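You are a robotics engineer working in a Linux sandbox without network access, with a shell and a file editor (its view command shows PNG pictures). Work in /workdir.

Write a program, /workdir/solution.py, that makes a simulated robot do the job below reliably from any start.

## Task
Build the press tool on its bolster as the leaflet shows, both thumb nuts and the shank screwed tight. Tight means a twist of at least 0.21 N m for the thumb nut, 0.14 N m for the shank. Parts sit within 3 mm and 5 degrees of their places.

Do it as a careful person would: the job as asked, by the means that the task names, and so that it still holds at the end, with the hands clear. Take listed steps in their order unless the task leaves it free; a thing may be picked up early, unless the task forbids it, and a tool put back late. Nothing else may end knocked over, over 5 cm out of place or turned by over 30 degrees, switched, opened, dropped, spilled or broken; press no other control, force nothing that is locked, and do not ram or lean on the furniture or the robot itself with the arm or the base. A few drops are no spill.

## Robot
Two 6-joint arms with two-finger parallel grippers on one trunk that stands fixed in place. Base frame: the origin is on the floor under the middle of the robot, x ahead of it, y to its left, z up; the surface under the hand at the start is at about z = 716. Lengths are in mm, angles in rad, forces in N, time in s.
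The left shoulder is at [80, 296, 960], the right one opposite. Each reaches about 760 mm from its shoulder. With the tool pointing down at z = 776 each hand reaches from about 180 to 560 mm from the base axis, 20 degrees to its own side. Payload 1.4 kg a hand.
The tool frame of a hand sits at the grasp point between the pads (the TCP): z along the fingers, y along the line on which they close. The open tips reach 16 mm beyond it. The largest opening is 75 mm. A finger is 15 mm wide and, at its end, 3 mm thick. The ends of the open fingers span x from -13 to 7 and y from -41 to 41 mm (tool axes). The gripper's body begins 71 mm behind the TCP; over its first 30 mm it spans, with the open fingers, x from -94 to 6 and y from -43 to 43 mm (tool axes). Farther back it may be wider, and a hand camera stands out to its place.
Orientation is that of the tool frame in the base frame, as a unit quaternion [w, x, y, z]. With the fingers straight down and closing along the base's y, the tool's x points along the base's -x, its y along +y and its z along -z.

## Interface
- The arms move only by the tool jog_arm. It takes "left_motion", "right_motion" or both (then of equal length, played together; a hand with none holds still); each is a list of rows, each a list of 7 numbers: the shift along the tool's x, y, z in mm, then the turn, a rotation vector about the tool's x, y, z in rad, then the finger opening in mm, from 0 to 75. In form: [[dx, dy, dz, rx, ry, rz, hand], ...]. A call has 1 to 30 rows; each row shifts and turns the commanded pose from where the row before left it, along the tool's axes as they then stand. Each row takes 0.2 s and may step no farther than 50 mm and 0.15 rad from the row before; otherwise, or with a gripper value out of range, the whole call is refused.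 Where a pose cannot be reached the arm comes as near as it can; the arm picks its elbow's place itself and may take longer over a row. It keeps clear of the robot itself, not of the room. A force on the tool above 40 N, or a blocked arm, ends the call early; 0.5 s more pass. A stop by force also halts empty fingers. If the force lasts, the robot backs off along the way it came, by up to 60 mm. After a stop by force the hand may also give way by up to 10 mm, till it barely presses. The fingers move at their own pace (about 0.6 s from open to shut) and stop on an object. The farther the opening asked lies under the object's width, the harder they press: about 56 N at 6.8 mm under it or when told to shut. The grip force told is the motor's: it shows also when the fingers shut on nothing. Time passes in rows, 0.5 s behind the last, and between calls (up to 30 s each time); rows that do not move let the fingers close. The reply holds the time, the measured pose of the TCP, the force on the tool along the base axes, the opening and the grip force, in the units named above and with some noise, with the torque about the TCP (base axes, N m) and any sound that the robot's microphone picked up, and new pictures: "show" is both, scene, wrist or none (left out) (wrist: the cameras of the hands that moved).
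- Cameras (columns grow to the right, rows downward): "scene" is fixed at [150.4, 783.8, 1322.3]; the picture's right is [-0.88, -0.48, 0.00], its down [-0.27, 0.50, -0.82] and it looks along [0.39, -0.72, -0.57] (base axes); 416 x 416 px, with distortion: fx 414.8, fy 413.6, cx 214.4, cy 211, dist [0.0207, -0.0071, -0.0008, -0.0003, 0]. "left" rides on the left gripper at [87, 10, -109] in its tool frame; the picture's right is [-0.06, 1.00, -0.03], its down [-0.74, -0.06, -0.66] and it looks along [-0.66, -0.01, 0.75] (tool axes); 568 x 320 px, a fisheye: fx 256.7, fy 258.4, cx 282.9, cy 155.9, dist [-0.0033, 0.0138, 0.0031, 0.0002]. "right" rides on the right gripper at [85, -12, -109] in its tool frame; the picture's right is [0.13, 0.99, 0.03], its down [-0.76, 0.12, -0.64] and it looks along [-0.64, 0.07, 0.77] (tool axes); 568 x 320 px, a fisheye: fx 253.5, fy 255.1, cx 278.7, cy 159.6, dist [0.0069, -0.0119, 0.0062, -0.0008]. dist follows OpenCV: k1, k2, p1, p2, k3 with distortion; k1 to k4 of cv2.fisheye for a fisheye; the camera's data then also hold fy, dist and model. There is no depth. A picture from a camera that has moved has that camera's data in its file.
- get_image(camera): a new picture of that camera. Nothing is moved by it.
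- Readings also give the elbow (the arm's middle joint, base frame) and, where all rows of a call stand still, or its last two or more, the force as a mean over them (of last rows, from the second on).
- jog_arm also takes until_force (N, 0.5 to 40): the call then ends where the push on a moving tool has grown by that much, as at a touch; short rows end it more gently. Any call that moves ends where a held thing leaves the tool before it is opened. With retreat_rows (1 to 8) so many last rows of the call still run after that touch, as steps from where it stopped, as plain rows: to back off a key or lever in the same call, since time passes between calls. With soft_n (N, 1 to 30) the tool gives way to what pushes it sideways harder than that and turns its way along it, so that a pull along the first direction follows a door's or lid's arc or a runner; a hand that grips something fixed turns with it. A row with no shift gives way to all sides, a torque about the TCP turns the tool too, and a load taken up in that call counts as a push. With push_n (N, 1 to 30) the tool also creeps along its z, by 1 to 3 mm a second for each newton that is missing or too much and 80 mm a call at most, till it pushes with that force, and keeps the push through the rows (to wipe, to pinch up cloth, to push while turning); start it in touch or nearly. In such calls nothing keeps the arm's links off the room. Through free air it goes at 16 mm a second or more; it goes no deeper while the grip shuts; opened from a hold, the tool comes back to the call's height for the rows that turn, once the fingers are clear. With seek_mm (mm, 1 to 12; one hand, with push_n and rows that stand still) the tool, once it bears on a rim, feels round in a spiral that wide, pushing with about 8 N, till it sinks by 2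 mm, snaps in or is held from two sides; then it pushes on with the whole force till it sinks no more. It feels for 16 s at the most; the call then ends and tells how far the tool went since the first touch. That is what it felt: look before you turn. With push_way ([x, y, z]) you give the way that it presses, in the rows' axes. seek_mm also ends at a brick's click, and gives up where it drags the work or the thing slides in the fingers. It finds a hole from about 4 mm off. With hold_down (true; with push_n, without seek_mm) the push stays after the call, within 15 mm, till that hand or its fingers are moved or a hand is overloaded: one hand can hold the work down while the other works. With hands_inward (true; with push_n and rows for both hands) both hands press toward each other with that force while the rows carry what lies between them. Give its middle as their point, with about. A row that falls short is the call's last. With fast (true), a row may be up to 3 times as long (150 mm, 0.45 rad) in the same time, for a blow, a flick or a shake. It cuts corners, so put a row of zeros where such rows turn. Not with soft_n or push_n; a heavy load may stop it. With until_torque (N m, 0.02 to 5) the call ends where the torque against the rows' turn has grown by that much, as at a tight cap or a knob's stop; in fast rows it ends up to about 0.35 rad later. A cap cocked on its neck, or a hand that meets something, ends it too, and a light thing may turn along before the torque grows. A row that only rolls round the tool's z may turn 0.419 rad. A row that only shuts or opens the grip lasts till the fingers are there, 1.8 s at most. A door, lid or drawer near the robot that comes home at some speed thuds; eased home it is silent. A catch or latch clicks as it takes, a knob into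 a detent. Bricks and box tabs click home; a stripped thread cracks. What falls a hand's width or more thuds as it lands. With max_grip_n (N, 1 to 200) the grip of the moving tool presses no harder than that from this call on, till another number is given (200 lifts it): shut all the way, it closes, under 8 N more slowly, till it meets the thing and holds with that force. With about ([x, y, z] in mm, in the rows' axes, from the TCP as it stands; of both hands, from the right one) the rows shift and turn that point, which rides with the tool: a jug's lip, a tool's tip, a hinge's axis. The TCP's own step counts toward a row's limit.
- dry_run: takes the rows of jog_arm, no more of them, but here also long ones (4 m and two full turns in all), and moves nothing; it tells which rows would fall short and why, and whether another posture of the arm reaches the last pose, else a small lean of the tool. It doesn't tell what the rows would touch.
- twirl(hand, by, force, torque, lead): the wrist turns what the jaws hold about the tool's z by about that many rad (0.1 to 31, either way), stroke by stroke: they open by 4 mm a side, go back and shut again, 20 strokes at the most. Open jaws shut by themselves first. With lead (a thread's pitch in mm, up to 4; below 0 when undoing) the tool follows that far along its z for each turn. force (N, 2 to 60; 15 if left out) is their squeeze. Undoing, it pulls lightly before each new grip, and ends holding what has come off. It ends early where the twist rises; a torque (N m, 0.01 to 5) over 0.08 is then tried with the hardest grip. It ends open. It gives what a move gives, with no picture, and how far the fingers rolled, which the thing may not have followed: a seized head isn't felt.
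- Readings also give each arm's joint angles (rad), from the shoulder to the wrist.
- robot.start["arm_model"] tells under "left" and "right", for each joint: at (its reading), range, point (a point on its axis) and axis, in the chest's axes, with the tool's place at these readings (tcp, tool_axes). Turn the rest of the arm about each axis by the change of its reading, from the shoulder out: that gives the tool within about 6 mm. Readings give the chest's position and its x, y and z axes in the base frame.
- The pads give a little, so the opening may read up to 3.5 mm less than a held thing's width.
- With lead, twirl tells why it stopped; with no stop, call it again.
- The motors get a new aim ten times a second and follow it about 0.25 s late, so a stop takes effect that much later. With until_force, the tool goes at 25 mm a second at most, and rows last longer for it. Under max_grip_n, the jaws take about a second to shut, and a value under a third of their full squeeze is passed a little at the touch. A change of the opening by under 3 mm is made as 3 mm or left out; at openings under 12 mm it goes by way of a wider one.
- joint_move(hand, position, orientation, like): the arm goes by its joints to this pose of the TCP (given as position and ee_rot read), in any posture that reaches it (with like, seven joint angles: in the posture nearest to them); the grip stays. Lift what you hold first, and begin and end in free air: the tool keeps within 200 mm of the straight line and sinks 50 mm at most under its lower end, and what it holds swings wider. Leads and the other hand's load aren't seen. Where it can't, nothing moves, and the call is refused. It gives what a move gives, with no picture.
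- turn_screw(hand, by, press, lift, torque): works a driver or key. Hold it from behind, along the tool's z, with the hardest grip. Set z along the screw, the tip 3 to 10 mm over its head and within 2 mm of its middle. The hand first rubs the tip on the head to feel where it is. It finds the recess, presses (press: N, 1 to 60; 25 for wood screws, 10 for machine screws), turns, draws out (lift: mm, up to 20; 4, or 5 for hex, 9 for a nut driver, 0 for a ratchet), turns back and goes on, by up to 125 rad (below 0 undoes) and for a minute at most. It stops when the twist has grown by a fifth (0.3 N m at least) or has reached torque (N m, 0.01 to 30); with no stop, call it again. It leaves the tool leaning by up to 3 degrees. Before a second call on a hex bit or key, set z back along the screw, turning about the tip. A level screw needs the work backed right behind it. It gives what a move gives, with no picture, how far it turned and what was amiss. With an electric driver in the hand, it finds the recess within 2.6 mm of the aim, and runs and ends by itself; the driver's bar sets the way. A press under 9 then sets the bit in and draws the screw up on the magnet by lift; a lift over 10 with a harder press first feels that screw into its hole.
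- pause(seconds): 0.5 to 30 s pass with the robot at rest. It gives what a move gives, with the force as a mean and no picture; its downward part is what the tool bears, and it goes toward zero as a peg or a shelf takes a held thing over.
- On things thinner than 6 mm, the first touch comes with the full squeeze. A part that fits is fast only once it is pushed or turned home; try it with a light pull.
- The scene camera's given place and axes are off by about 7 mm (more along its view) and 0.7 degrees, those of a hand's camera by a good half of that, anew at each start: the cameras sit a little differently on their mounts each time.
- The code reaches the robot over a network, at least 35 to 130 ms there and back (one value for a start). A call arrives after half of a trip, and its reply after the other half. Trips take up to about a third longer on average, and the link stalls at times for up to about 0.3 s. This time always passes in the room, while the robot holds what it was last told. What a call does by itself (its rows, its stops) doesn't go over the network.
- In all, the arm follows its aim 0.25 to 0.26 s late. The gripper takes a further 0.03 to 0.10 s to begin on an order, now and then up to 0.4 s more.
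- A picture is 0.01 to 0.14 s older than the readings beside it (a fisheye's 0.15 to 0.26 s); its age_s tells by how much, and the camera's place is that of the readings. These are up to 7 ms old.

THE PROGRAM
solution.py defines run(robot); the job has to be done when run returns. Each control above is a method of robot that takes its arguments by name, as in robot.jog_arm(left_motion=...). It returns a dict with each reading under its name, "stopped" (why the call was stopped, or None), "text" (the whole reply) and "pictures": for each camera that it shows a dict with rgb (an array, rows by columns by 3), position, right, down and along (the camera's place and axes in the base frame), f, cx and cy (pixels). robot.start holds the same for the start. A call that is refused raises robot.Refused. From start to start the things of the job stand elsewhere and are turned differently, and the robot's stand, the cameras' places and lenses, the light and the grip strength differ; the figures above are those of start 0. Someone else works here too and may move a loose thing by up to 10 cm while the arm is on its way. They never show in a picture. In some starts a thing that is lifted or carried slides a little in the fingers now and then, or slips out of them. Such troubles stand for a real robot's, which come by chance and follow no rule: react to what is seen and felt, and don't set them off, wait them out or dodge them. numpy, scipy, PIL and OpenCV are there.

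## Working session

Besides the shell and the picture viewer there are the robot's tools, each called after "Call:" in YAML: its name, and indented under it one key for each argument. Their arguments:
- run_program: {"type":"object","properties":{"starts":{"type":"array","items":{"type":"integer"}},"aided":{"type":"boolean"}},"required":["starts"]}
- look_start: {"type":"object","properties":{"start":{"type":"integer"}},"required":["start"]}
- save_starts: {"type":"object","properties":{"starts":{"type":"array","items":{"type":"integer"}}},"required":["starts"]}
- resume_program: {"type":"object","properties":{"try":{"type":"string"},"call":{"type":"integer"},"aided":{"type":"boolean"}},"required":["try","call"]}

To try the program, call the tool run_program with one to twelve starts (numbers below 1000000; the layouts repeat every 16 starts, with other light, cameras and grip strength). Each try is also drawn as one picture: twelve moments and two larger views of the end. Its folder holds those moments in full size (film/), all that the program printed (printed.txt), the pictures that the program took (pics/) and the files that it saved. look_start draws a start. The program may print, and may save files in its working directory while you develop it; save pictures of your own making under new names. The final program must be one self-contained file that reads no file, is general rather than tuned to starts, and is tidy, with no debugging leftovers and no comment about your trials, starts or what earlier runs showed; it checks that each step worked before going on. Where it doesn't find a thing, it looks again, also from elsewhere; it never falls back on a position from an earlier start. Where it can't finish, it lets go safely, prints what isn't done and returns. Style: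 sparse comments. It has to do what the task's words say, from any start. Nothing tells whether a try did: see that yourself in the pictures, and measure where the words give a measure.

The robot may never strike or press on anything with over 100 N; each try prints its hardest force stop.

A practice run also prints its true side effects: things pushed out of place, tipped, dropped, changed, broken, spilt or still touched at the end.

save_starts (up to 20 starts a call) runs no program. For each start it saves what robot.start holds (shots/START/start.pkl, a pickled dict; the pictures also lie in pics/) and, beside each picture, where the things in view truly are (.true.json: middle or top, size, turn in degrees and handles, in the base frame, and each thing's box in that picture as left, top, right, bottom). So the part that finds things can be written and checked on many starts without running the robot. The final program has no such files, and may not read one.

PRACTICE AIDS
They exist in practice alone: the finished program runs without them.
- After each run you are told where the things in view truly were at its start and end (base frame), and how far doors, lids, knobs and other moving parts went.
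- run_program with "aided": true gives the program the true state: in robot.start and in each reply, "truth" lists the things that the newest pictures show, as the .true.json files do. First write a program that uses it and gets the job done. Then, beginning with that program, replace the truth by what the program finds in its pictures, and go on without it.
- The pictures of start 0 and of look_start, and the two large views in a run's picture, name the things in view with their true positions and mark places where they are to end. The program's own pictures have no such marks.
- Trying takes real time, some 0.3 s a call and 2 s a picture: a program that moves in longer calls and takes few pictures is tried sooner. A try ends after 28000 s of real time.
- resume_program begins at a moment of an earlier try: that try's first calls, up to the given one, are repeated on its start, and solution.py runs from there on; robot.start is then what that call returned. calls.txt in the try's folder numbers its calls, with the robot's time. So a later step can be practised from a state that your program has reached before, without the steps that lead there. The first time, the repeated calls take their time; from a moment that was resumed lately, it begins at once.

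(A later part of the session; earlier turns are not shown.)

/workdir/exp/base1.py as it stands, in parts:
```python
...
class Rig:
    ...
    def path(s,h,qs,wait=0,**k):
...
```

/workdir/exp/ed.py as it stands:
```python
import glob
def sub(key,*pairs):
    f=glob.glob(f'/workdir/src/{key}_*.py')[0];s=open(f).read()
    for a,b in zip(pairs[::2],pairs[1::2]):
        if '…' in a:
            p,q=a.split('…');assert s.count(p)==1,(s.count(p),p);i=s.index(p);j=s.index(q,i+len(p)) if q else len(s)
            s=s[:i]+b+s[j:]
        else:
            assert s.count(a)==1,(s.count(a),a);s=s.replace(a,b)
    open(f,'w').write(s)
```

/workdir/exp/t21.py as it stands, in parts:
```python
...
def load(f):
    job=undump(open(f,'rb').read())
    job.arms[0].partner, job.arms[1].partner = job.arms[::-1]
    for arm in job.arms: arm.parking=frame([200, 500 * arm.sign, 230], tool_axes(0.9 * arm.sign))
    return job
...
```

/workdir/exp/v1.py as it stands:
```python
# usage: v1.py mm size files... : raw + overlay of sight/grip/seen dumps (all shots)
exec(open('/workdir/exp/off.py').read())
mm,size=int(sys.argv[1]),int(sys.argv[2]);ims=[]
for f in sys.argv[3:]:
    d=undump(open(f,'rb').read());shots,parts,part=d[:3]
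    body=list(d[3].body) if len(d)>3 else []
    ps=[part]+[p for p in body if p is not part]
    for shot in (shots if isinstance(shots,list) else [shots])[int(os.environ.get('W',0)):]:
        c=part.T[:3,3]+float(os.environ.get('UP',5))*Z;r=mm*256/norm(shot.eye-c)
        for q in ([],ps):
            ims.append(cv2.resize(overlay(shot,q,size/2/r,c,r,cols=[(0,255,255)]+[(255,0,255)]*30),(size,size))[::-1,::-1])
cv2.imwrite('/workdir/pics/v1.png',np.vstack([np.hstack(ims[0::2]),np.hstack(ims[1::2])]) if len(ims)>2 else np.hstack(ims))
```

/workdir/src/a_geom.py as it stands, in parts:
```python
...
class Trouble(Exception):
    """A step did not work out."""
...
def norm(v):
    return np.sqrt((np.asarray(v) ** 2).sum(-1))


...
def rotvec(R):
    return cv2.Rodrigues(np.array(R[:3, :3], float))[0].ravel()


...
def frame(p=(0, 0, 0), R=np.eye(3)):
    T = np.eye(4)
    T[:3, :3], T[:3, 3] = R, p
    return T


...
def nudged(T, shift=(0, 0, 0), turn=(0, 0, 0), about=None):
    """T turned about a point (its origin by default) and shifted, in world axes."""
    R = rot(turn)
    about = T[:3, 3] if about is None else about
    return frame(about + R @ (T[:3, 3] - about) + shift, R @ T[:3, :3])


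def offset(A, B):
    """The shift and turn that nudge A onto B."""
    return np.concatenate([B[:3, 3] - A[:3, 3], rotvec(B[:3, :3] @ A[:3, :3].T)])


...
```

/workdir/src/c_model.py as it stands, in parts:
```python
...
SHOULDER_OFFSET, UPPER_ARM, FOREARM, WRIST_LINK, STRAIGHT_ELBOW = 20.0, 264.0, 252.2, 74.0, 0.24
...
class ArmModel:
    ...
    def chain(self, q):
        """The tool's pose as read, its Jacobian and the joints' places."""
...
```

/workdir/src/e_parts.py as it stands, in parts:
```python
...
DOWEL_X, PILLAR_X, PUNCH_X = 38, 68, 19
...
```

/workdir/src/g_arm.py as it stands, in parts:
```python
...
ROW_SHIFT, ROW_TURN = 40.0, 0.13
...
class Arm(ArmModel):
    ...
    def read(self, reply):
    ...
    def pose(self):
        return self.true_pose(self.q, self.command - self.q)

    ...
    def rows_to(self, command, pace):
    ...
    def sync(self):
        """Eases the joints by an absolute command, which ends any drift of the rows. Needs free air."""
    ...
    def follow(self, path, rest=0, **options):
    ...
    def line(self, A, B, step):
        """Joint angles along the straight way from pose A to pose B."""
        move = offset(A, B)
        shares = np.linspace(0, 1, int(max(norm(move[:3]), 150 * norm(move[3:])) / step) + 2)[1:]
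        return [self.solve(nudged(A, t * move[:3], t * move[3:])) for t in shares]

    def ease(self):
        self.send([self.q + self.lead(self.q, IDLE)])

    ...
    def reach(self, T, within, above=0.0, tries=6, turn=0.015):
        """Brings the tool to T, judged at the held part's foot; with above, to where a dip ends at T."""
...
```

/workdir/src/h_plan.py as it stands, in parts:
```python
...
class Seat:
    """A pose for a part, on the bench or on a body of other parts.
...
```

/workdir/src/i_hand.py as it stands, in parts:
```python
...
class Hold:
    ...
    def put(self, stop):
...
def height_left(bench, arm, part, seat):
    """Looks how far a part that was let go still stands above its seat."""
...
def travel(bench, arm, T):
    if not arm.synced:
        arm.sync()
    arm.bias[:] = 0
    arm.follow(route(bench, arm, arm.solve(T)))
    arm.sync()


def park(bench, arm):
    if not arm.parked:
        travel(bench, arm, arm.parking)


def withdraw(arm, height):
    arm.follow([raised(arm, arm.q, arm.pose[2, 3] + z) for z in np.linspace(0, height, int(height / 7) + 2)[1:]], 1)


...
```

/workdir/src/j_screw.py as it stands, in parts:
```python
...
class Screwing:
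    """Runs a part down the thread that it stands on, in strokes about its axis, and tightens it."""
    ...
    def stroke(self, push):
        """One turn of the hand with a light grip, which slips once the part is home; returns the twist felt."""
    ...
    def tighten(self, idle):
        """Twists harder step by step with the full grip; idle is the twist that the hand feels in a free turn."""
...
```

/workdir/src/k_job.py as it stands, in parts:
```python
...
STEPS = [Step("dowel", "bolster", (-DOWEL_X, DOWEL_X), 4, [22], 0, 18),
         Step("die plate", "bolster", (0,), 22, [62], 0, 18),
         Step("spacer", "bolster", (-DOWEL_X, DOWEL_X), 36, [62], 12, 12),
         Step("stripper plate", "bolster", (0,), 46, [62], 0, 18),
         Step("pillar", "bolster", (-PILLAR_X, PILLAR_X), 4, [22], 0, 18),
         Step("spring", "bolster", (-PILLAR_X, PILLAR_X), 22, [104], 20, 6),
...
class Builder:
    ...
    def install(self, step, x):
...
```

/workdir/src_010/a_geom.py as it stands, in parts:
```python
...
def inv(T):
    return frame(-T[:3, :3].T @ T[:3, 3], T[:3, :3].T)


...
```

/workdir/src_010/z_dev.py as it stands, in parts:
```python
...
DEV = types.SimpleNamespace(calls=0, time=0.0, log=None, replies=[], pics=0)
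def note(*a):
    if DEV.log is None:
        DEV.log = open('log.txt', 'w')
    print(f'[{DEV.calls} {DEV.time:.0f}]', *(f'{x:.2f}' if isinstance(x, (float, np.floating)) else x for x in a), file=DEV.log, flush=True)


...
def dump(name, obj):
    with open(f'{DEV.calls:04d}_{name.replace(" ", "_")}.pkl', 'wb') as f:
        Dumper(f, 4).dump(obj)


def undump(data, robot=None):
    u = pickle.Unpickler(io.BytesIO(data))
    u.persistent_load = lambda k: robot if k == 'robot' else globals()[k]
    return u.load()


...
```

```bash
cd /workdir && grep -l "passed its limit" runs/0*/log.txt; cat > exp/p1.py <<'E'
from ed import sub
sub('g','ROW_SHIFT, ROW_TURN = 40.0, 0.13','ROW_SHIFT, ROW_TURN = 45.0, 0.142',
'    def rows_to(self, command, pace):…    def sync(self)','''    def rows_to(self, command):
        step = offset(self.chain(self.command)[0], self.chain(command)[0])
        for count in itertools.count(2 + int(max(norm(step[:3]) / ROW_SHIFT, norm(step[3:]) / ROW_TURN))):
            poses = [self.chain(q)[0] for q in np.linspace(self.command, command, count)]
            steps = np.array([[*D[:3, 3], *rotvec(D)] for D in (inv(a) @ b for a, b in zip(poses, poses[1:]))])
            if norm(steps[:, :3]).max() < 49 and norm(steps[:, 3:]).max() < 0.148:
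                self.command = command
                return steps.tolist()

    def send(self, commands, rest=0, wait=0, **options):
        low = np.maximum(self.limits[0] + 0.01, [-9, -9, STRAIGHT_ELBOW + 0.12, -9, -9, -9])
        steps = [step for command in commands for step in self.rows_to(command.clip(low, self.limits[1] - 0.01))]
        rows = [step + [float(self.opening)] for step in [[0.0] * 6] * wait + steps + [[0.0] * 6] * rest]
        for k in range(0, len(rows), 30):
            reply = self.robot.jog_arm(**{self.side + "_motion": rows[k:k + 30]}, **options)
            self.read(reply)
            if reply["stopped"] or "out of reach" in reply["text"]:
                self.command, self.synced = self.q.copy(), False
                raise Trouble(f"the {self.side} arm was stopped: {reply['stopped'] or 'out of reach'}")

''')
sub('j','wait=1, fast=True, max_grip_n','wait=1, max_grip_n','wait=1, fast=True)','wait=1)')
E
(cd exp && python p1.py) && python build.py exp/e31.py runs/023_start9/0929_state_end.pkl && cat exp/res.py build.py && grep -n "joint 6\|range" -m3 runs/026_start9/log.txt | head -3; python - <<'E'
import pickle
s=pickle.load(open('/workdir/shots/0/start.pkl','rb'))
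print(s['arm_model']['left']['range'])
E
```

```text
runs/022_start9/log.txt
1971 lines 524923 bytes
def experiment(robot):
    job=undump(STATE,robot)
    job.arms[0].partner, job.arms[1].partner = job.arms[::-1]
    job.bench.resize(job.bench.size)
    for p in job.bench.parts:
        p.shape=job.bench.shapes[p.name];p.put(p.T)
    for arm in job.arms:
        arm.read(robot.start)
        arm.parking=frame([200, 500 * arm.sign, 230], tool_axes(0.9 * arm.sign))
    job.build()
"""build.py [final | experiment.py [state.pkl]]"""
import sys, glob, re, base64, zlib
text = ''.join(open(f).read() for f in sorted(glob.glob('/workdir/src/[a-y]_*.py')))
if sys.argv[1:] == ['final']:
    text = re.sub(r'(?m)^ *(note|dump)\(.*\n', '', text).rstrip() + '\n'
else:
    text += '\n\n' + open('/workdir/src/z_dev.py').read()
    if len(sys.argv) > 2:
        text += f"\nSTATE = zlib.decompress(base64.b64decode({base64.b64encode(zlib.compress(open(sys.argv[2], 'rb').read()))!r}))\n"
        text += f"DEV.calls = {int(sys.argv[2].split('/')[-1][:4])}\n"
    if len(sys.argv) > 1:
        text += '\n' + open(sys.argv[1]).read()
compile(text, 'solution.py', 'exec')
open('/workdir/solution.py', 'w').write(text)
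print(len(text.splitlines()), 'lines', len(text), 'bytes')
96:[975 1527] !! jog_arm None ['right hand out of reach, approached as far as the arm can: row 6 (row 6: joint 6 at its end (1 is at the shoulder); short by 2.0 mm and 0.052 rad)']
97:[976 1528] !! jog_arm None ['right hand out of reach, approached as far as the arm can: row 2 (row 2: joint 6 at its end (1 is at the shoulder); short by 20.0 mm and 0.035 rad)']
100:[977 1529] !! jog_arm None ['right hand out of reach, approached as far as the arm can: row 1 (row 1: joint 6 at its end (1 is at the shoulder); short by 7.0 mm and 0.122 rad)']
[[-2.58309, 3.01942], [-1.53589, 2.05949], [0.0, 0.0], [0.03491, 3.05433], [-1.53589, 1.53589], [0.03491, 3.10669], [-2.05949, 2.05949]]
```

Call:
resume_program:
  try: "023_start9"
  call: 929

```text
start 9: the program ran to its end; ended at 1555 s after 68 calls; force stops 0; side effects: none; picture: runs/027_start9/film.png
truly, at the start (base frame, mm): guide pillar middle [488.0, 359.0, 771.0], turned -70.0 degrees; long dowel middle [524.0, 264.0, 751.0], turned -87.0 degrees; brass spacer middle [651.0, 324.0, 724.0], turned 97.0 degrees; pillar spring middle [342.0, 354.0, 740.0], turned 147.0 degrees; bronze guide bush middle [359.0, 435.0, 731.0], turned -35.0 degrees; guide pillar middle [506.0, 312.0, 771.0], turned 85.0 degrees; long dowel middle [541.0, 217.0, 751.0], turned -65.0 degrees; brass spacer middle [335.0, -114.0, 724.0], turned -9.0 degrees; pillar spring middle [719.0, 256.0, 740.0], turned 58.0 degrees; bronze guide bush middle [313.0, 451.0, 731.0], turned 50.0 degrees; die plate middle [326.0, -9.0, 726.0], turned -67.0 degrees; stripper plate middle [360.0, -368.0, 724.0], turned 91.0 degrees; punch plate middle [555.0, -341.0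, 742.0], turned -105.0 degrees; thin punch middle [352.0, 165.0, 742.0], turned -26.0 degrees; thick punch middle [604.0, 438.0, 742.0], turned 134.0 degrees; thin punch middle [543.0, 23.0, 742.0], turned 144.0 degrees
truly, at the end (base frame, mm): guide pillar middle [463.0, 41.0, 771.0], turned -25.0 degrees; pillar spring middle [463.0, 40.0, 762.0], turned 35.0 degrees; bronze guide bush middle [452.0, -91.0, 795.0], turned -88.0 degrees; guide pillar middle [453.0, -91.0, 771.0], turned -115.0 degrees; pillar spring middle [453.0, -91.0, 762.0], turned -23.0 degrees; bronze guide bush middle [463.0, 41.0, 795.0], turned 88.0 degrees; die plate middle [459.0, -25.0, 747.0], turned -94.0 degrees; stripper plate middle [458.0, -25.0, 768.0], turned -94.0 degrees; punch plate middle [458.0, -25.0, 812.0], turned 85.0 degrees; head plate middle [457.0, -26.0, 818.0], turned -94.0 degrees; thumb nut middle [335.0, 288.0, 727.0], turned 134.0 degrees; thumb nut middle [454.0, -62.0, 838.0], turned -106.0 degrees; shank middle [367.0, 25.0, 731.0], turned -17.0 degrees; bolster middle [458.0, -25.0, 730.0], turned -94.0 degrees; press tool leaflet middle [740.0, -57.0, 846.0], turned -82.0 degrees; pin stand middle [489.0, 279.0, 731.0], turned -70.0 degrees
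EXC <run_path>.Trouble: the right arm was stopped: out of reach
```

```bash
cd /workdir; ./lg 027_start9 | grep -E "SWEEP|STROKE|TIGHT|SEEN|PECK|GRIP|!!|Error|Trouble|Lost|END|way" | cut -c1-200
```

```text
[929 0] way 3.30 [(array([325., 232., 0]), np.int64(0), 24, np.float64(0.39)), (array([444., -60., 112]), np.int64(0), 24, np.float64(0.92))]
[939 1478] GRIP thumb nut -0.87 [0.7 -0.2 -0.5]
[940 1478] way 2.92 [(array([325., 232., 0]), np.int64(0), 24, np.float64(0.0)), (array([444., -60., 112]), np.int64(0), 24, np.float64(0.92))]
[967 1510] PECK thumb nut 0 [0 0] [-0.3 -1.4 -0.3] [-0.3 -0.6] -0.46
[980 1526] PECK thumb nut 1 [0 0] [-0.2 -0.6 -4.6] [0.2 -0.2] -4.16
[987 1533] SEEN thumb nut 0.22 0.00 65.64 10.07 0.52 [0 0 -0.1] 0.86
[987 1533] SWEEP 12 right 0.21
[992 1543] SEEN thumb nut 7.27 6.50 42.00 23.44 0.63 [-0.1 0.2 6.7] 0.70
[996 1554] STROKE 6.74 [-1.8 -4.7 -6 13.3 2.5 30.1] 0.11 26.30 12.10
[997 1555] !! jog_arm None ["right hand out of reach, approached as far as the arm can: row 1 (row 1: the arm can't take that pose from this posture; short by 0.0 mm and 0.052 rad)"]
 raise Trouble(f"the {self.side} arm was stopped: {reply['stopped'] or 'out of reach'}")
<run_path>.Trouble: the right arm was stopped: out of reach
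[997 1555] END wall 210.33
```

```bash
cd /workdir && cat > exp/p1.py <<'E'
from ed import sub
sub('g','    def rows_to(self, command):…        for k in range(0, len(rows), 30)','''    def rows_to(self, command, pace):
        step = offset(self.chain(self.command)[0], self.chain(command)[0]) / pace
        for count in itertools.count(2 + int(max(norm(step[:3]) / ROW_SHIFT, norm(step[3:]) / ROW_TURN))):
            poses = [self.chain(q)[0] for q in np.linspace(self.command, command, count)]
            steps = np.array([[*D[:3, 3], *rotvec(D)] for D in (inv(a) @ b for a, b in zip(poses, poses[1:]))])
            if norm(steps[:, :3]).max() < 49 * pace and norm(steps[:, 3:]).max() < 0.148 * pace:
                self.command = command
                return steps.tolist()

    def send(self, commands, rest=0, wait=0, **options):
        low = np.maximum(self.limits[0] + 0.01, [-9, -9, STRAIGHT_ELBOW + 0.12, -9, -9, -9])
        pace, still = 2.2 if options.get("fast") else 1, [[0.0] * 6]
        steps = [step for command in commands for step in self.rows_to(command.clip(low, self.limits[1] - 0.01), pace)]
        rows = [step + [float(self.opening)] for step in still * wait + steps + still * rest]
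''')
sub('j','wait=1, max_grip_n','wait=1, fast=True, max_grip_n','''        arm.opening, arm.load = self.opening, 0.0
        arm.follow(path[-2::-1], wait=1)
''','''        arm.load = 0.0
        arm.ease()
        arm.opening = self.opening
        arm.follow(path[-2::-1], wait=1, fast=True)
        arm.sync()
''')
E
(cd exp && python p1.py) && python build.py exp/e31.py runs/023_start9/0929_state_end.pkl
```

```text
1975 lines 525081 bytes
```

Call:
resume_program:
  try: "023_start9"
  call: 929

```text
start 9: the program ran to its end; ended at 1879 s after 260 calls; force stops 0; side effects: pt nut0 is still touched; picture: runs/028_start9/film.png
truly, at the start (base frame, mm): guide pillar middle [488.0, 359.0, 771.0], turned -70.0 degrees; long dowel middle [524.0, 264.0, 751.0], turned -87.0 degrees; brass spacer middle [651.0, 324.0, 724.0], turned 97.0 degrees; pillar spring middle [342.0, 354.0, 740.0], turned 147.0 degrees; bronze guide bush middle [359.0, 435.0, 731.0], turned -35.0 degrees; guide pillar middle [506.0, 312.0, 771.0], turned 85.0 degrees; long dowel middle [541.0, 217.0, 751.0], turned -65.0 degrees; brass spacer middle [335.0, -114.0, 724.0], turned -9.0 degrees; pillar spring middle [719.0, 256.0, 740.0], turned 58.0 degrees; bronze guide bush middle [313.0, 451.0, 731.0], turned 50.0 degrees; die plate middle [326.0, -9.0, 726.0], turned -67.0 degrees; stripper plate middle [360.0, -368.0, 724.0], turned 91.0 degrees; punch plate middle [555.0, -341.0, 742.0], turned -105.0 degrees; thin punch middle [352.0, 165.0, 742.0], turned -26.0 degrees; thick punch middle [604.0, 438.0, 742.0], turned 134.0 degrees; thin punch middle [543.0, 23.0, 742.0], turned 144.0 degrees
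truly, at the end (base frame, mm): guide pillar middle [464.0, 41.0, 771.0], turned -26.0 degrees; bronze guide bush middle [452.0, -91.0, 795.0], turned -89.0 degrees; guide pillar middle [453.0, -91.0, 771.0], turned -114.0 degrees; pillar spring middle [453.0, -91.0, 762.0], turned -24.0 degrees; die plate middle [459.0, -25.0, 747.0], turned -94.0 degrees; stripper plate middle [458.0, -25.0, 768.0], turned -94.0 degrees; punch plate middle [458.0, -25.0, 812.0], turned 84.0 degrees; head plate middle [458.0, -25.0, 818.0], turned -97.0 degrees; thumb nut middle [462.0, 12.0, 833.0], turned 23.0 degrees; thumb nut middle [454.0, -61.0, 831.0], turned -105.0 degrees; shank middle [367.0, 25.0, 731.0], turned -17.0 degrees; bolster middle [458.0, -25.0, 730.0], turned -94.0 degrees; press tool leaflet middle [740.0, -57.0, 846.0], turned -82.0 degrees; pin stand middle [489.0, 279.0, 731.0], turned -70.0 degrees
EXC <run_path>.Trouble: the left arm was stopped: stopped in row 11 (left hand): the held thing left the tool; the commanded pose is now the measured one
```

```bash
cd /workdir; ./lg 028_start9 | grep -E "SWEEP|STROKE|TIGHT|SEEN|PECK|GRIP|!!|Error|Trouble|Lost|END|way" | cut -c1-200
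```

```text
[929 0] way 3.30 [(array([325., 232., 0]), np.int64(0), 24, np.float64(0.39)), (array([444., -60., 112]), np.int64(0), 24, np.float64(0.92))]
[941 1480] GRIP thumb nut -0.87 [1.2 -0.1 0]
[942 1480] way 2.92 [(array([325., 232., 0]), np.int64(0), 24, np.float64(0.0)), (array([444., -60., 112]), np.int64(0), 24, np.float64(0.92))]
[959 1500] PECK thumb nut 0 [0 0] [0.2 -0.9 -3.8] [0.4 -0.2] -4.28
[965 1504] SEEN thumb nut 0.00 0.00 65.59 9.96 0.50 [0 -0.1 0] 0.88
[965 1504] SWEEP 12 right 0.21
[970 1517] SEEN thumb nut 7.27 6.50 43.22 21.49 0.65 [0 0.2 6.7] 0.77
[974 1525] STROKE 6.66 [1.9 -5.7 3.6 10.9 4.9 65.9] 0.04 26.30 11.60
[978 1533] STROKE 6.66 [2.6 -5.3 -0.4 14.3 13.3 66] 0.10 26.30 13.90
[983 1544] STROKE 6.66 [0.8 -0.9 -7.9 15.6 1.2 34] 0.14 26.00 11.50
[987 1553] STROKE 6.66 [0.7 -4.4 -1.3 16.2 2.7 61.5] 0.13 26.60 11.00
[991 1562] STROKE 6.66 [-0.3 -7.7 1.4 5.9 3.4 18.8] 0.11 26.30 11.00
[995 1566] SEEN thumb nut 6.66 4.00 33.88 14.35 0.56 [-0.3 -0.1 4.2] 0.73
[996 1571] STROKE 4.17 [-0.8 -2.1 2.8 11.1 5.2 61.8] 0.12 26.30 12.50
[1002 1582] STROKE 4.17 [1.3 5.3 -6 19.6 4.5 65.2] 0.10 26.00 9.70
[1006 1590] STROKE 4.17 [0.1 -3.9 -4 17.8 8.7 60.7] 0.12 26.30 10.70
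[1012 1601] STROKE 4.17 [2.2 -1.8 -0.4 15.3 6.3 63.5] 0.11 26.30 11.10
[1016 1610] STROKE 4.17 [-1.1 -4.4 0 9.1 3.4 30.5] 0.08 26.00 10.90
[1020 1615] SEEN thumb nut 4.17 1.50 36.17 12.44 0.59 [-0.1 0 1.6] 0.71
[1022 1621] STROKE 1.57 [1.7 0 -0.9 10.3 -0.7 29.2] 0.12 26.60 10.70
[1030 1634] STROKE 1.57 [2 1.5 -6 15.3 1.7 34.1] 0.11 26.00 10.90
[1040 1650] STROKE 1.57 [0.5 -5.2 -1.7 11.4 -0.3 32.2] 0.11 26.30 9.70
[1044 1655] SEEN thumb nut 1.57 -0.50 38.08 16.17 0.59 [-0.2 0 -0.4] 0.72
[1046 1661] STROKE -0.41 [-1.5 -2.9 -0.2 17 -2.3 67.5] 0.13 26.60 12.70
[1050 1666] SEEN thumb nut -0.41 -1.00 44.70 15.28 0.63 [-0.4 0 -0.9] 0.69
[1053 1672] STROKE -0.90 [-1.5 1.7 -6.1 16.9 8.4 65.4] 0.12 26.60 8.10
[1057 1677] SEEN thumb nut -0.90 -1.00 40.76 11.18 0.58 [-0.3 0 -0.9] 0.69
[1063 1684] TIGHT 1 [-1.1 6.9 -1.1 -17.5 11.1 27.2] -8.82 0.21 0.11 50.10
[1064 1685] TIGHT 2 [-0.3 -22.6 15.9 -21.9 10.5 31.6] -29.27 0.20 0.11 50.20
[1065 1686] TIGHT 3 [0.1 -37.9 12.9 -20.1 12.7 33.3] -54.69 0.20 0.11 49.40
[1066 1686] TIGHT 4 [1.6 -35.7 16.3 -22.6 12 33.7] -76.71 0.22 0.11 49.80
[1067 1687] TIGHT 5 [-3.5 -39.2 14.9 -20.9 10.6 31.3] -106.22 0.22 0.11 50.00
[1068 1688] TIGHT 6 [2.9 -38.5 14.7 -20.8 10.7 28.8] -132.36 0.22 0.11 49.90
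[1069 1688] TIGHT 7 [-3 -36.3 9.7 -16 3.1 29.4] -157.87 0.17 0.11 50.20
[1070 1689] TIGHT 8 [2.8 -7.2 8.7 -15.5 12.9 32.4] -179.28 0.23 0.11 49.30
[1071 1690] TIGHT 9 [-0.7 -8.2 7.8 -18.1 12.1 36.3] -201.23 0.23 0.11 49.60
[1072 1691] TIGHT 10 [4.3 -25.7 14.6 -22.8 13.8 37.2] -224.87 0.25 0.11 50.00
[1073 1692] TIGHT 11 [1.7 -39.6 16.6 -23.2 12.9 37.1] -252.19 0.20 0.11 50.00
[1074 1692] TIGHT 12 [3.5 -38.8 13.7 -20.5 11.5 33.7] -277.94 0.19 0.11 50.50
[1075 1693] TIGHT 13 [-0.8 -38.7 15 -22 12.5 35.3] -302.05 0.24 0.11 50.40
[1076 1694] TIGHT 14 [2.5 -40.3 17.5 -24 12.4 36.3] -324.40 0.23 0.11 49.80
[1077 1695] TIGHT 15 [-3.7 -39.9 17.5 -25 11.6 36] -349.95 0.21 0.11 49.90
[1078 1695] TIGHT 16 [0.3 -41.7 19.4 -25.6 10.5 35.6] -375.63 0.20 0.11 49.70
[1079 1696] TIGHT 17 [-2 -34.8 7.8 -15.4 8.7 35] -399.87 0.23 0.11 49.40
[1080 1697] TIGHT 18 [-2.3 20.4 -3.6 -14.8 11.1 36.2] -422.54 0.19 0.11 50.10
[1081 1698] TIGHT 19 [-5.1 25.4 -20.5 -15.2 10.4 32.4] -451.87 0.23 0.11 49.90
[1082 1698] TIGHT 20 [-6.1 21.2 -17.3 -18.1 7.6 34.3] -474.88 0.24 0.11 49.70
[1083 1699] TIGHT 21 [-6.6 -2.6 -7.1 -20.3 6 36.7] -497.70 0.24 0.11 50.00
[1084 1700] TIGHT 22 [-5.7 -19.2 15.3 -22.7 10.1 33.3] -526.07 0.24 0.11 49.60
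[1085 1701] TIGHT 23 [-6.3 -34.9 8.8 -16.9 8 32.4] -552.14 0.23 0.11 50.40
[1086 1702] TIGHT 24 [-6.8 20.3 1.6 -14.3 11 32.7] -575.87 0.20 0.11 49.50
[1089 1706] way 2.50 [(array([322., 289., 0]), np.int64(0), -6, np.float64(0.07)), (array([450., 12., 112]), np.int64(0), -6, np.float64(0.43))]
[1100 1723] GRIP thumb nut -0.67 [1.3 0.3 0.7]
[1101 1723] way 2.43 [(array([322., 291., 0]), np.int64(0), -6, np.float64(0.0)), (array([450., 12., 112]), np.int64(0), -6, np.float64(0.43))]
[1117 1741] PECK thumb nut 0 [0 0] [-0.7 0.3 -4.3] [-0.2 0.1] -4.52
[1122 1745] SEEN thumb nut 0.00 -0.50 58.57 35.72 0.51 [-0.3 -0.4 -0.3] 0.79
[1122 1745] SWEEP 13 left 0.21
[1127 1753] SEEN thumb nut 7.27 6.00 40.05 15.83 0.59 [0.2 -0.1 6.1] 0.82
[1136 1769] STROKE 6.05 [-2.6 -7.4 8.7 5.6 5.9 -60.5] 0.07 26.30 10.50
[1140 1778] STROKE 6.05 [0 -0.6 0.4 12 2.4 -65.6] 0.14 26.00 13.00
[1144 1787] STROKE 6.05 [-2.3 1.9 -5.2 18.2 3.2 -67.5] 0.12 26.30 7.90
[1148 1796] STROKE 6.05 [-1.7 6.5 -9.7 10.2 3.5 -22.5] 0.13 26.00 11.90
[1152 1805] STROKE 6.05 [-2.4 0.2 0.5 11.6 0.7 -68.3] 0.12 26.30 9.70
[1156 1810] SEEN thumb nut 6.05 3.00 34.56 15.00 0.55 [0 0.2 3.2] 0.65
[1162 1821] STROKE 3.22 [-2 -0.6 -11.3 17.1 3.4 -67.2] 0.12 26.30 12.50
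[1166 1830] STROKE 3.22 [0.6 -3.9 4.9 2.9 0 -69] 0.13 26.60 11.00
[1170 1839] STROKE 3.22 [-1.5 1.1 -6.2 13.1 -1.9 -69.5] 0.11 26.30 11.90
[1174 1848] STROKE 3.22 [-1.9 2.9 -8 14.9 -1.9 -70.3] 0.14 26.00 14.40
[1178 1857] STROKE 3.22 [0.4 -4.9 7.5 3.4 3.4 -73] 0.15 26.90 13.30
[1182 1862] SEEN thumb nut 3.22 1.00 33.55 9.96 0.53 [-0.3 0.3 1.1] 0.63
[1185 1870] STROKE 1.06 [-3.1 -5.2 4.9 0.1 2 -6.9] 0.15 26.30 10.00
[1189 1879] !! jog_arm stopped in row 11 (left hand): the held thing left the tool; the commanded pose is now the measured one ['stopped in row 11 (left hand): the held thing left the tool; the comman
 arm.follow(path[1:], wait=1, fast=True, max_grip_n=LIGHT_GRIP)
 raise Trouble(f"the {self.side} arm was stopped: {reply['stopped'] or 'out of reach'}")
<run_path>.Trouble: the left arm was stopped: stopped in row 11 (left hand): the held thing left the tool; the commanded pose is now the measured one
[1189 1879] END wall 1424.80
```

```bash
cd /workdir && python - <<'E'
import pickle,numpy as np
np.set_printoptions(precision=2,suppress=True,linewidth=200)
R=pickle.load(open('/workdir/runs/028_start9/replies.pkl','rb'))
for n,name,k,o in R:
  if name!='get_image' and (1044<n<1068 or 1084<n<1089 or n>1184):
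    h='right' if n<1100 else 'left'
    print(n,name[:5],len(k.get(h+'_motion',[])),o['time'],o[h+'_position'],o[h+'_joint angles'][-1],o[h+'_finger_gap'],o[h+'_finger_force'],o[h+'_ft_force'],o[h+'_torque'])
E
ls runs/028_start9/*.pkl | tr '\n' ' '; UP=5 W=0 python exp/v1.py 45 500 runs/028_start9/1044_seen.pkl runs/028_start9/1057_seen.pkl
```

```text
1045 jog_a 7 1657.2 [453.2, -54.8, 849.6] -1.466 38.1 0.0 [1.0, 0.0, 0.3] [0.03, 0.08, 0.09]
1046 jog_a 12 1661.0 [450.0, -53.9, 848.7] 1.33 26.6 12.7 [-10.2, -6.2, -0.8] [0.15, -0.05, 0.17]
1047 jog_a 1 1661.8 [449.6, -52.2, 849.1] 1.363 26.3 11.3 [-2.8, -1.2, -0.7] [-0.02, 0.07, -0.18]
1048 jog_a 12 1664.9 [452.4, -55.5, 847.4] -1.388 38.4 0.1 [-9.4, -6.5, 0.2] [-0.02, -0.1, -0.1]
1049 joint 0 1665.7 [451.7, -56.2, 848.0] -1.407 38.4 0.1 [-2.9, -1.9, 0.3] [-0.03, 0.04, 0.12]
1051 jog_a 1 1666.9 [453.1, -52.2, 853.2] -1.447 38.4 0.1 [5.5, 4.0, -2.2] [-0.13, 0.03, -0.1]
1052 jog_a 5 1668.5 [453.0, -54.4, 849.7] -1.445 38.4 0.1 [-0.1, -0.7, -0.4] [0.03, 0.1, 0.06]
1053 jog_a 12 1672.2 [448.1, -52.9, 848.7] 1.328 26.6 8.1 [-10.6, -5.8, -0.1] [0.1, 0.0, 0.14]
1054 jog_a 1 1673.0 [448.1, -50.4, 849.8] 1.365 26.3 9.0 [1.6, 1.3, -0.9] [-0.08, 0.03, -0.15]
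1055 jog_a 12 1676.2 [453.0, -56.0, 847.3] -1.395 38.4 0.0 [-10.1, -7.0, -0.8] [-0.04, -0.12, -0.08]
1056 joint 0 1677.0 [453.0, -56.4, 847.7] -1.414 38.4 0.0 [3.1, 1.4, 0.7] [-0.02, 0.08, 0.09]
1058 jog_a 1 1678.2 [455.3, -51.7, 856.9] -1.45 38.4 0.1 [8.8, 4.7, -2.0] [-0.1, -0.01, -0.1]
1059 jog_a 5 1679.7 [453.8, -54.7, 847.2] -1.449 38.4 0.0 [-3.5, -2.3, -1.4] [0.07, -0.03, 0.02]
1060 jog_a 1 1680.5 [455.7, -53.6, 854.4] -1.449 38.4 0.0 [5.8, 2.9, -2.7] [0.04, 0.04, 0.06]
1061 jog_a 5 1682.0 [454.4, -54.3, 849.5] -1.449 38.4 0.0 [0.4, -1.8, 0.3] [0.03, 0.05, 0.05]
1062 jog_a 1 1683.2 [454.1, -54.6, 849.6] -1.447 25.5 49.7 [1.6, -0.3, 0.3] [-0.04, 0.04, 0.03]
1063 jog_a 1 1683.9 [454.9, -55.7, 849.5] -1.435 25.5 50.1 [0.6, -0.4, 1.9] [0.1, 0.06, 0.22]
1064 jog_a 1 1684.7 [454.9, -55.4, 850.2] -1.414 25.5 50.2 [6.5, 3.3, -0.1] [0.14, 0.06, 0.21]
1065 jog_a 1 1685.5 [455.2, -56.2, 850.7] -1.389 25.5 49.4 [9.2, 6.0, -1.3] [-0.01, 0.09, 0.23]
1066 jog_a 1 1686.2 [454.4, -54.7, 850.6] -1.365 25.5 49.8 [8.8, 4.0, -2.8] [0.09, 0.06, 0.24]
1067 jog_a 1 1687.0 [455.7, -56.9, 850.6] -1.337 25.5 50.0 [9.1, 4.1, -0.1] [0.11, 0.1, 0.25]
1085 jog_a 1 1700.8 [454.0, -57.4, 851.1] -0.885 25.5 50.4 [11.8, 6.3, -1.9] [-0.11, 0.13, 0.26]
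1086 jog_a 1 1701.5 [453.4, -57.4, 849.1] -0.859 25.5 49.5 [-6.2, -4.2, 0.3] [0.12, 0.07, 0.23]
1087 jog_a 1 1702.3 [452.5, -55.3, 849.6] -0.855 25.5 50.4 [-2.3, -2.8, 0.4] [0.09, 0.08, 0.05]
1088 jog_a 1 1703.7 [452.7, -55.0, 849.7] -0.855 38.6 0.1 [-0.3, 0.0, -0.3] [0.04, 0.02, 0.01]
1185 jog_a 13 1869.6 [460.7, 4.7, 849.4] -1.562 26.3 10.0 [-12.3, 9.1, 0.6] [0.08, -0.13, 0.18]
1186 jog_a 1 1870.3 [461.8, 4.7, 850.5] -1.564 26.3 9.4 [2.7, -0.6, 0.3] [-0.02, -0.02, -0.07]
1187 jog_a 13 1873.7 [460.0, 2.5, 851.4] 1.487 38.4 0.0 [-12.3, 8.0, -1.2] [-0.11, 0.02, -0.06]
1188 joint 0 1874.5 [459.9, 0.6, 852.2] 1.513 38.4 0.0 [2.4, -2.6, 1.7] [0.0, 0.09, 0.07]
1189 jog_a 13 1879.2 [460.2, -12.7, 856.1] -0.979 0.0 6.0 [0.6, -0.5, 0.3] [0.04, 0.01, 0.03]
runs/028_start9/0929_state_thumb_nut.pkl runs/028_start9/0934_confirm.pkl runs/028_start9/0942_grip.pkl runs/028_start9/0951_sight.pkl runs/028_start9/0955_sight.pkl runs/028_start9/0959_sight.pkl runs/028_start9/0965_seen.pkl runs/028_start9/0970_seen.pkl runs/028_start9/0995_seen.pkl runs/028_start9/1020_seen.pkl runs/028_start9/1044_seen.pkl runs/028_start9/1050_seen.pkl runs/028_start9/1057_seen.pkl runs/028_start9/1089_state_thumb_nut.pkl runs/028_start9/1094_confirm.pkl runs/028_start9/1101_grip.pkl runs/028_start9/1110_sight.pkl runs/028_start9/1114_sight.pkl runs/028_start9/1117_sight.pkl runs/028_start9/1122_seen.pkl runs/028_start9/1127_seen.pkl runs/028_start9/1156_seen.pkl runs/028_start9/1182_seen.pkl runs/028_start9/replies.pkl 
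```

View /workdir/pics/v1.png

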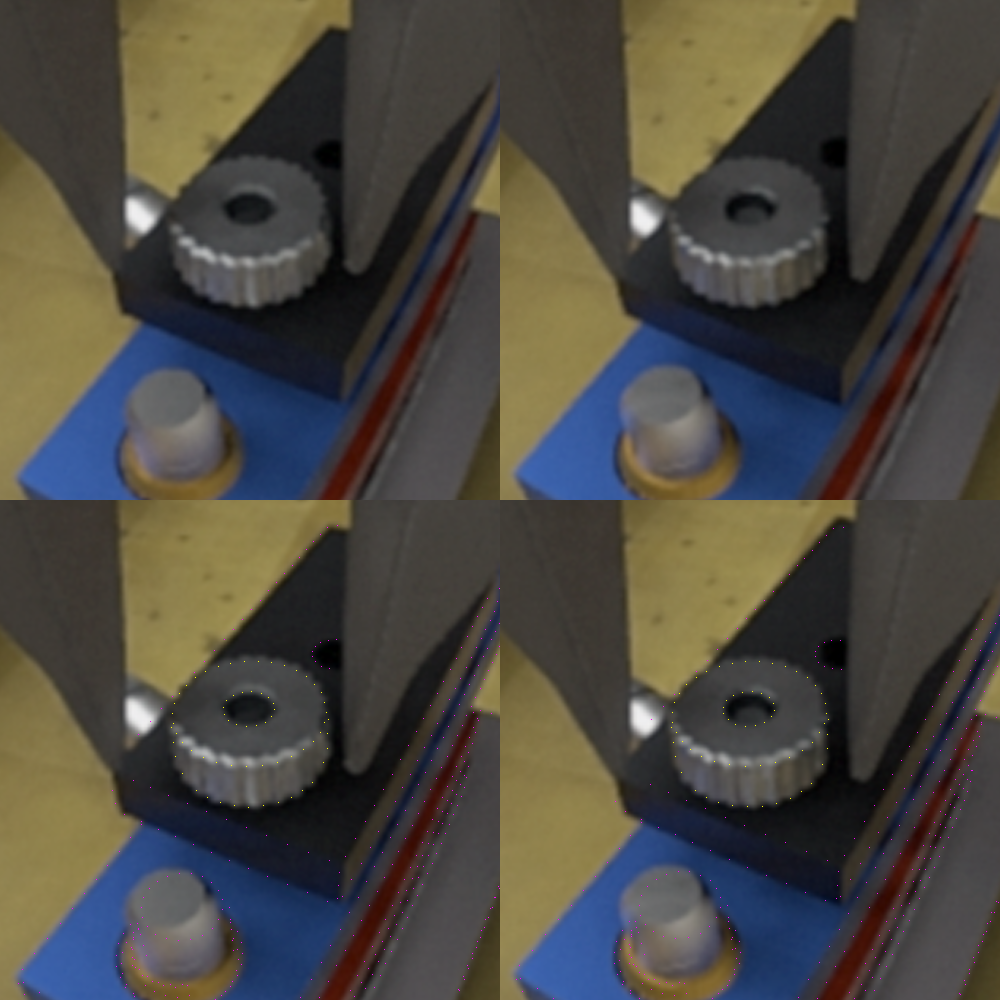

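```bash
cd /workdir && python - <<'E'
import json,glob
print(open(sorted(glob.glob('shots/0/pics/*left*.true.json'))[0]).read()[:500])
E
cat > exp/p1.py <<'E'
from ed import sub
sub('j','        twists = []\n…    def stroke(','''        twists = []
        for count in range(1, 46):
            twists.append(self.stroke(3.0 * (self.height > self.thread.length - 2 and count % 5 < 3)))
            self.height = max(self.height - advance, 0)
            if twists[-1] > np.median(twists) + 0.1 and self.tighten(np.median(twists[:10])):
                withdraw(arm, 40)
                return
            if count % 5 == 0:
                self.height = max(height_left(bench, arm, self.part, self.seat), 0)
            self.part.put(nudged(self.seat.T, self.height * Z))
        raise Trouble(f"the {self.part.name} does not tighten")

''','note("STROKE", self.height,','note("STROKE", true_of(arm, self.part), self.height,',
'note("TIGHT", k,','note("TIGHT", k, true_of(arm, self.part),','-0.025 * k','-0.04 * k','range(1, 25)','range(1, 30)')
E
(cd exp && python p1.py); cat >> src/z_dev.py <<'E'


def true_of(arm, part):
    if not getattr(DEV, 'aided', 0):
        return ''
    things = arm.robot.get_image(camera=arm.side).get('truth', [])
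    things = things if isinstance(things, list) else sum(things.values(), [])
    return [{k: v for k, v in t.items() if k.startswith(('mid', 'turn'))} for t in things if part.name in str(t.get('name', t))]
E
cat > exp/e32.py <<'E'
def experiment(robot):
    job=undump(STATE,robot)
    for arm in job.arms:
        arm.read(robot.start)
    DEV.aided=1
    note("TRUTH", str(robot.start.get("truth"))[:400])
    DEV.limit=[1.6,1.2]
    bench=job.bench; nut=bench.built[-1]; step=STEPS[-2]; size=bench.size
    goal = Seat(frame(np.array([-DOWEL_X, 0, step.level]) * size), sorted(bench.built[:-1], key=lambda p: p.name != step.base), [4.5])
    s=Screwing(bench,job.arms,nut,goal,step.thread); arm=s.arm; s.height=0
    arm.opening=s.opening
    travel(bench, arm, s.pose(s.tools[0], 35))
    height_left(bench, arm, nut, s.seat)
    arm.reach(s.pose(s.tools[0], 30), (2.5, 2.5, 5), tries=3, turn=0.1)
    arm.follow(arm.line(s.pose(s.tools[0], 30), s.pose(s.tools[0], 2), 6))
    try: note("STROKE 0", true_of(arm,nut))
    except Exception as e: note("STROKE", repr(e)); DEV.aided=0
    for k in range(4):
        if s.stroke(0)>0.25: break
    s.tighten(0.11)
    height_left(bench, arm, nut, s.seat)
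    withdraw(arm,40)
    dump("state_shank", job)
    job.install(STEPS[-1],0)
E
python build.py exp/e32.py runs/028_start9/1089_state_thumb_nut.pkl
```

```text
{"time_s": 0.0, "things": [{"name": "guide pillar", "centre": [561.0, 391.0, 766.0], "size": [15.0, 15.0, 93.0], "yaw": -12.0, "tilt": 0, "foot_top_z": [720.0, 813.0]}, {"name": "long dowel", "centre": [549.0, 296.0, 747.0], "size": [9.0, 9.0, 54.0], "yaw": 9.0, "tilt": 0, "foot_top_z": [720.0, 774.0], "box": [303, 135, 310, 150]}, {"name": "brass spacer", "centre": [502.0, 198.0, 721.0], "size": [20.0, 20.0, 9.0], "yaw": 85.0, "tilt": 0, "foot_top_z": [716.0, 725.0], "box": [247, 110, 258, 121]
1994 lines 531911 bytes
```

```bash
cd /workdir && sed -i "s/return \[{k: v for k, v in t.items() if k.startswith(('mid', 'turn'))} for t/return [(t['centre'], t['yaw'], t['tilt']) for t/" src/z_dev.py && cat > exp/p1.py <<'E'
from ed import sub
sub('j','    def run(self):…    def stroke(','''    def approach(self):
        arm, first = self.arm, self.tools[0]
        arm.opening = self.opening
        travel(self.bench, arm, self.pose(first, 35))
        self.height = max(height_left(self.bench, arm, self.part, self.seat), 0)
        arm.reach(self.pose(first, 30), (2.5, 2.5, 5), tries=3, turn=0.1)
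        arm.follow(arm.line(self.pose(first, 30), self.pose(first, 2), 6))

    def run(self):
        arm, bench, twists = self.arm, self.bench, []
        advance = self.thread.pitch * bench.size * (len(self.tools) - 1) / 24
        park(bench, arm.partner)
        self.approach()
        for count in range(1, 46):
            try:
                twists.append(self.stroke(3.0 * (self.height > self.thread.length - 2 and count % 5 < 3)))
            except Trouble as why:
                note("!! stroke", why)
                arm.load = 0.0
                withdraw(arm, 30)
                self.approach()
                continue
            self.height = max(self.height - advance, 0)
            if twists[-1] > np.median(twists) + 0.1 and self.tighten(np.median(twists[:10])):
                withdraw(arm, 40)
                return
            if count % 5 == 0:
                self.height = max(height_left(bench, arm, self.part, self.seat), 0)
            self.part.put(nudged(self.seat.T, self.height * Z))
        raise Trouble(f"the {self.part.name} does not tighten")

''')
E
(cd exp && python p1.py); sed -i 's/range(1, 46)/range(1, 21)/' src/j_screw.py; python build.py exp/e32.py runs/028_start9/1089_state_thumb_nut.pkl
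```

```text
2004 lines 532173 bytes
```

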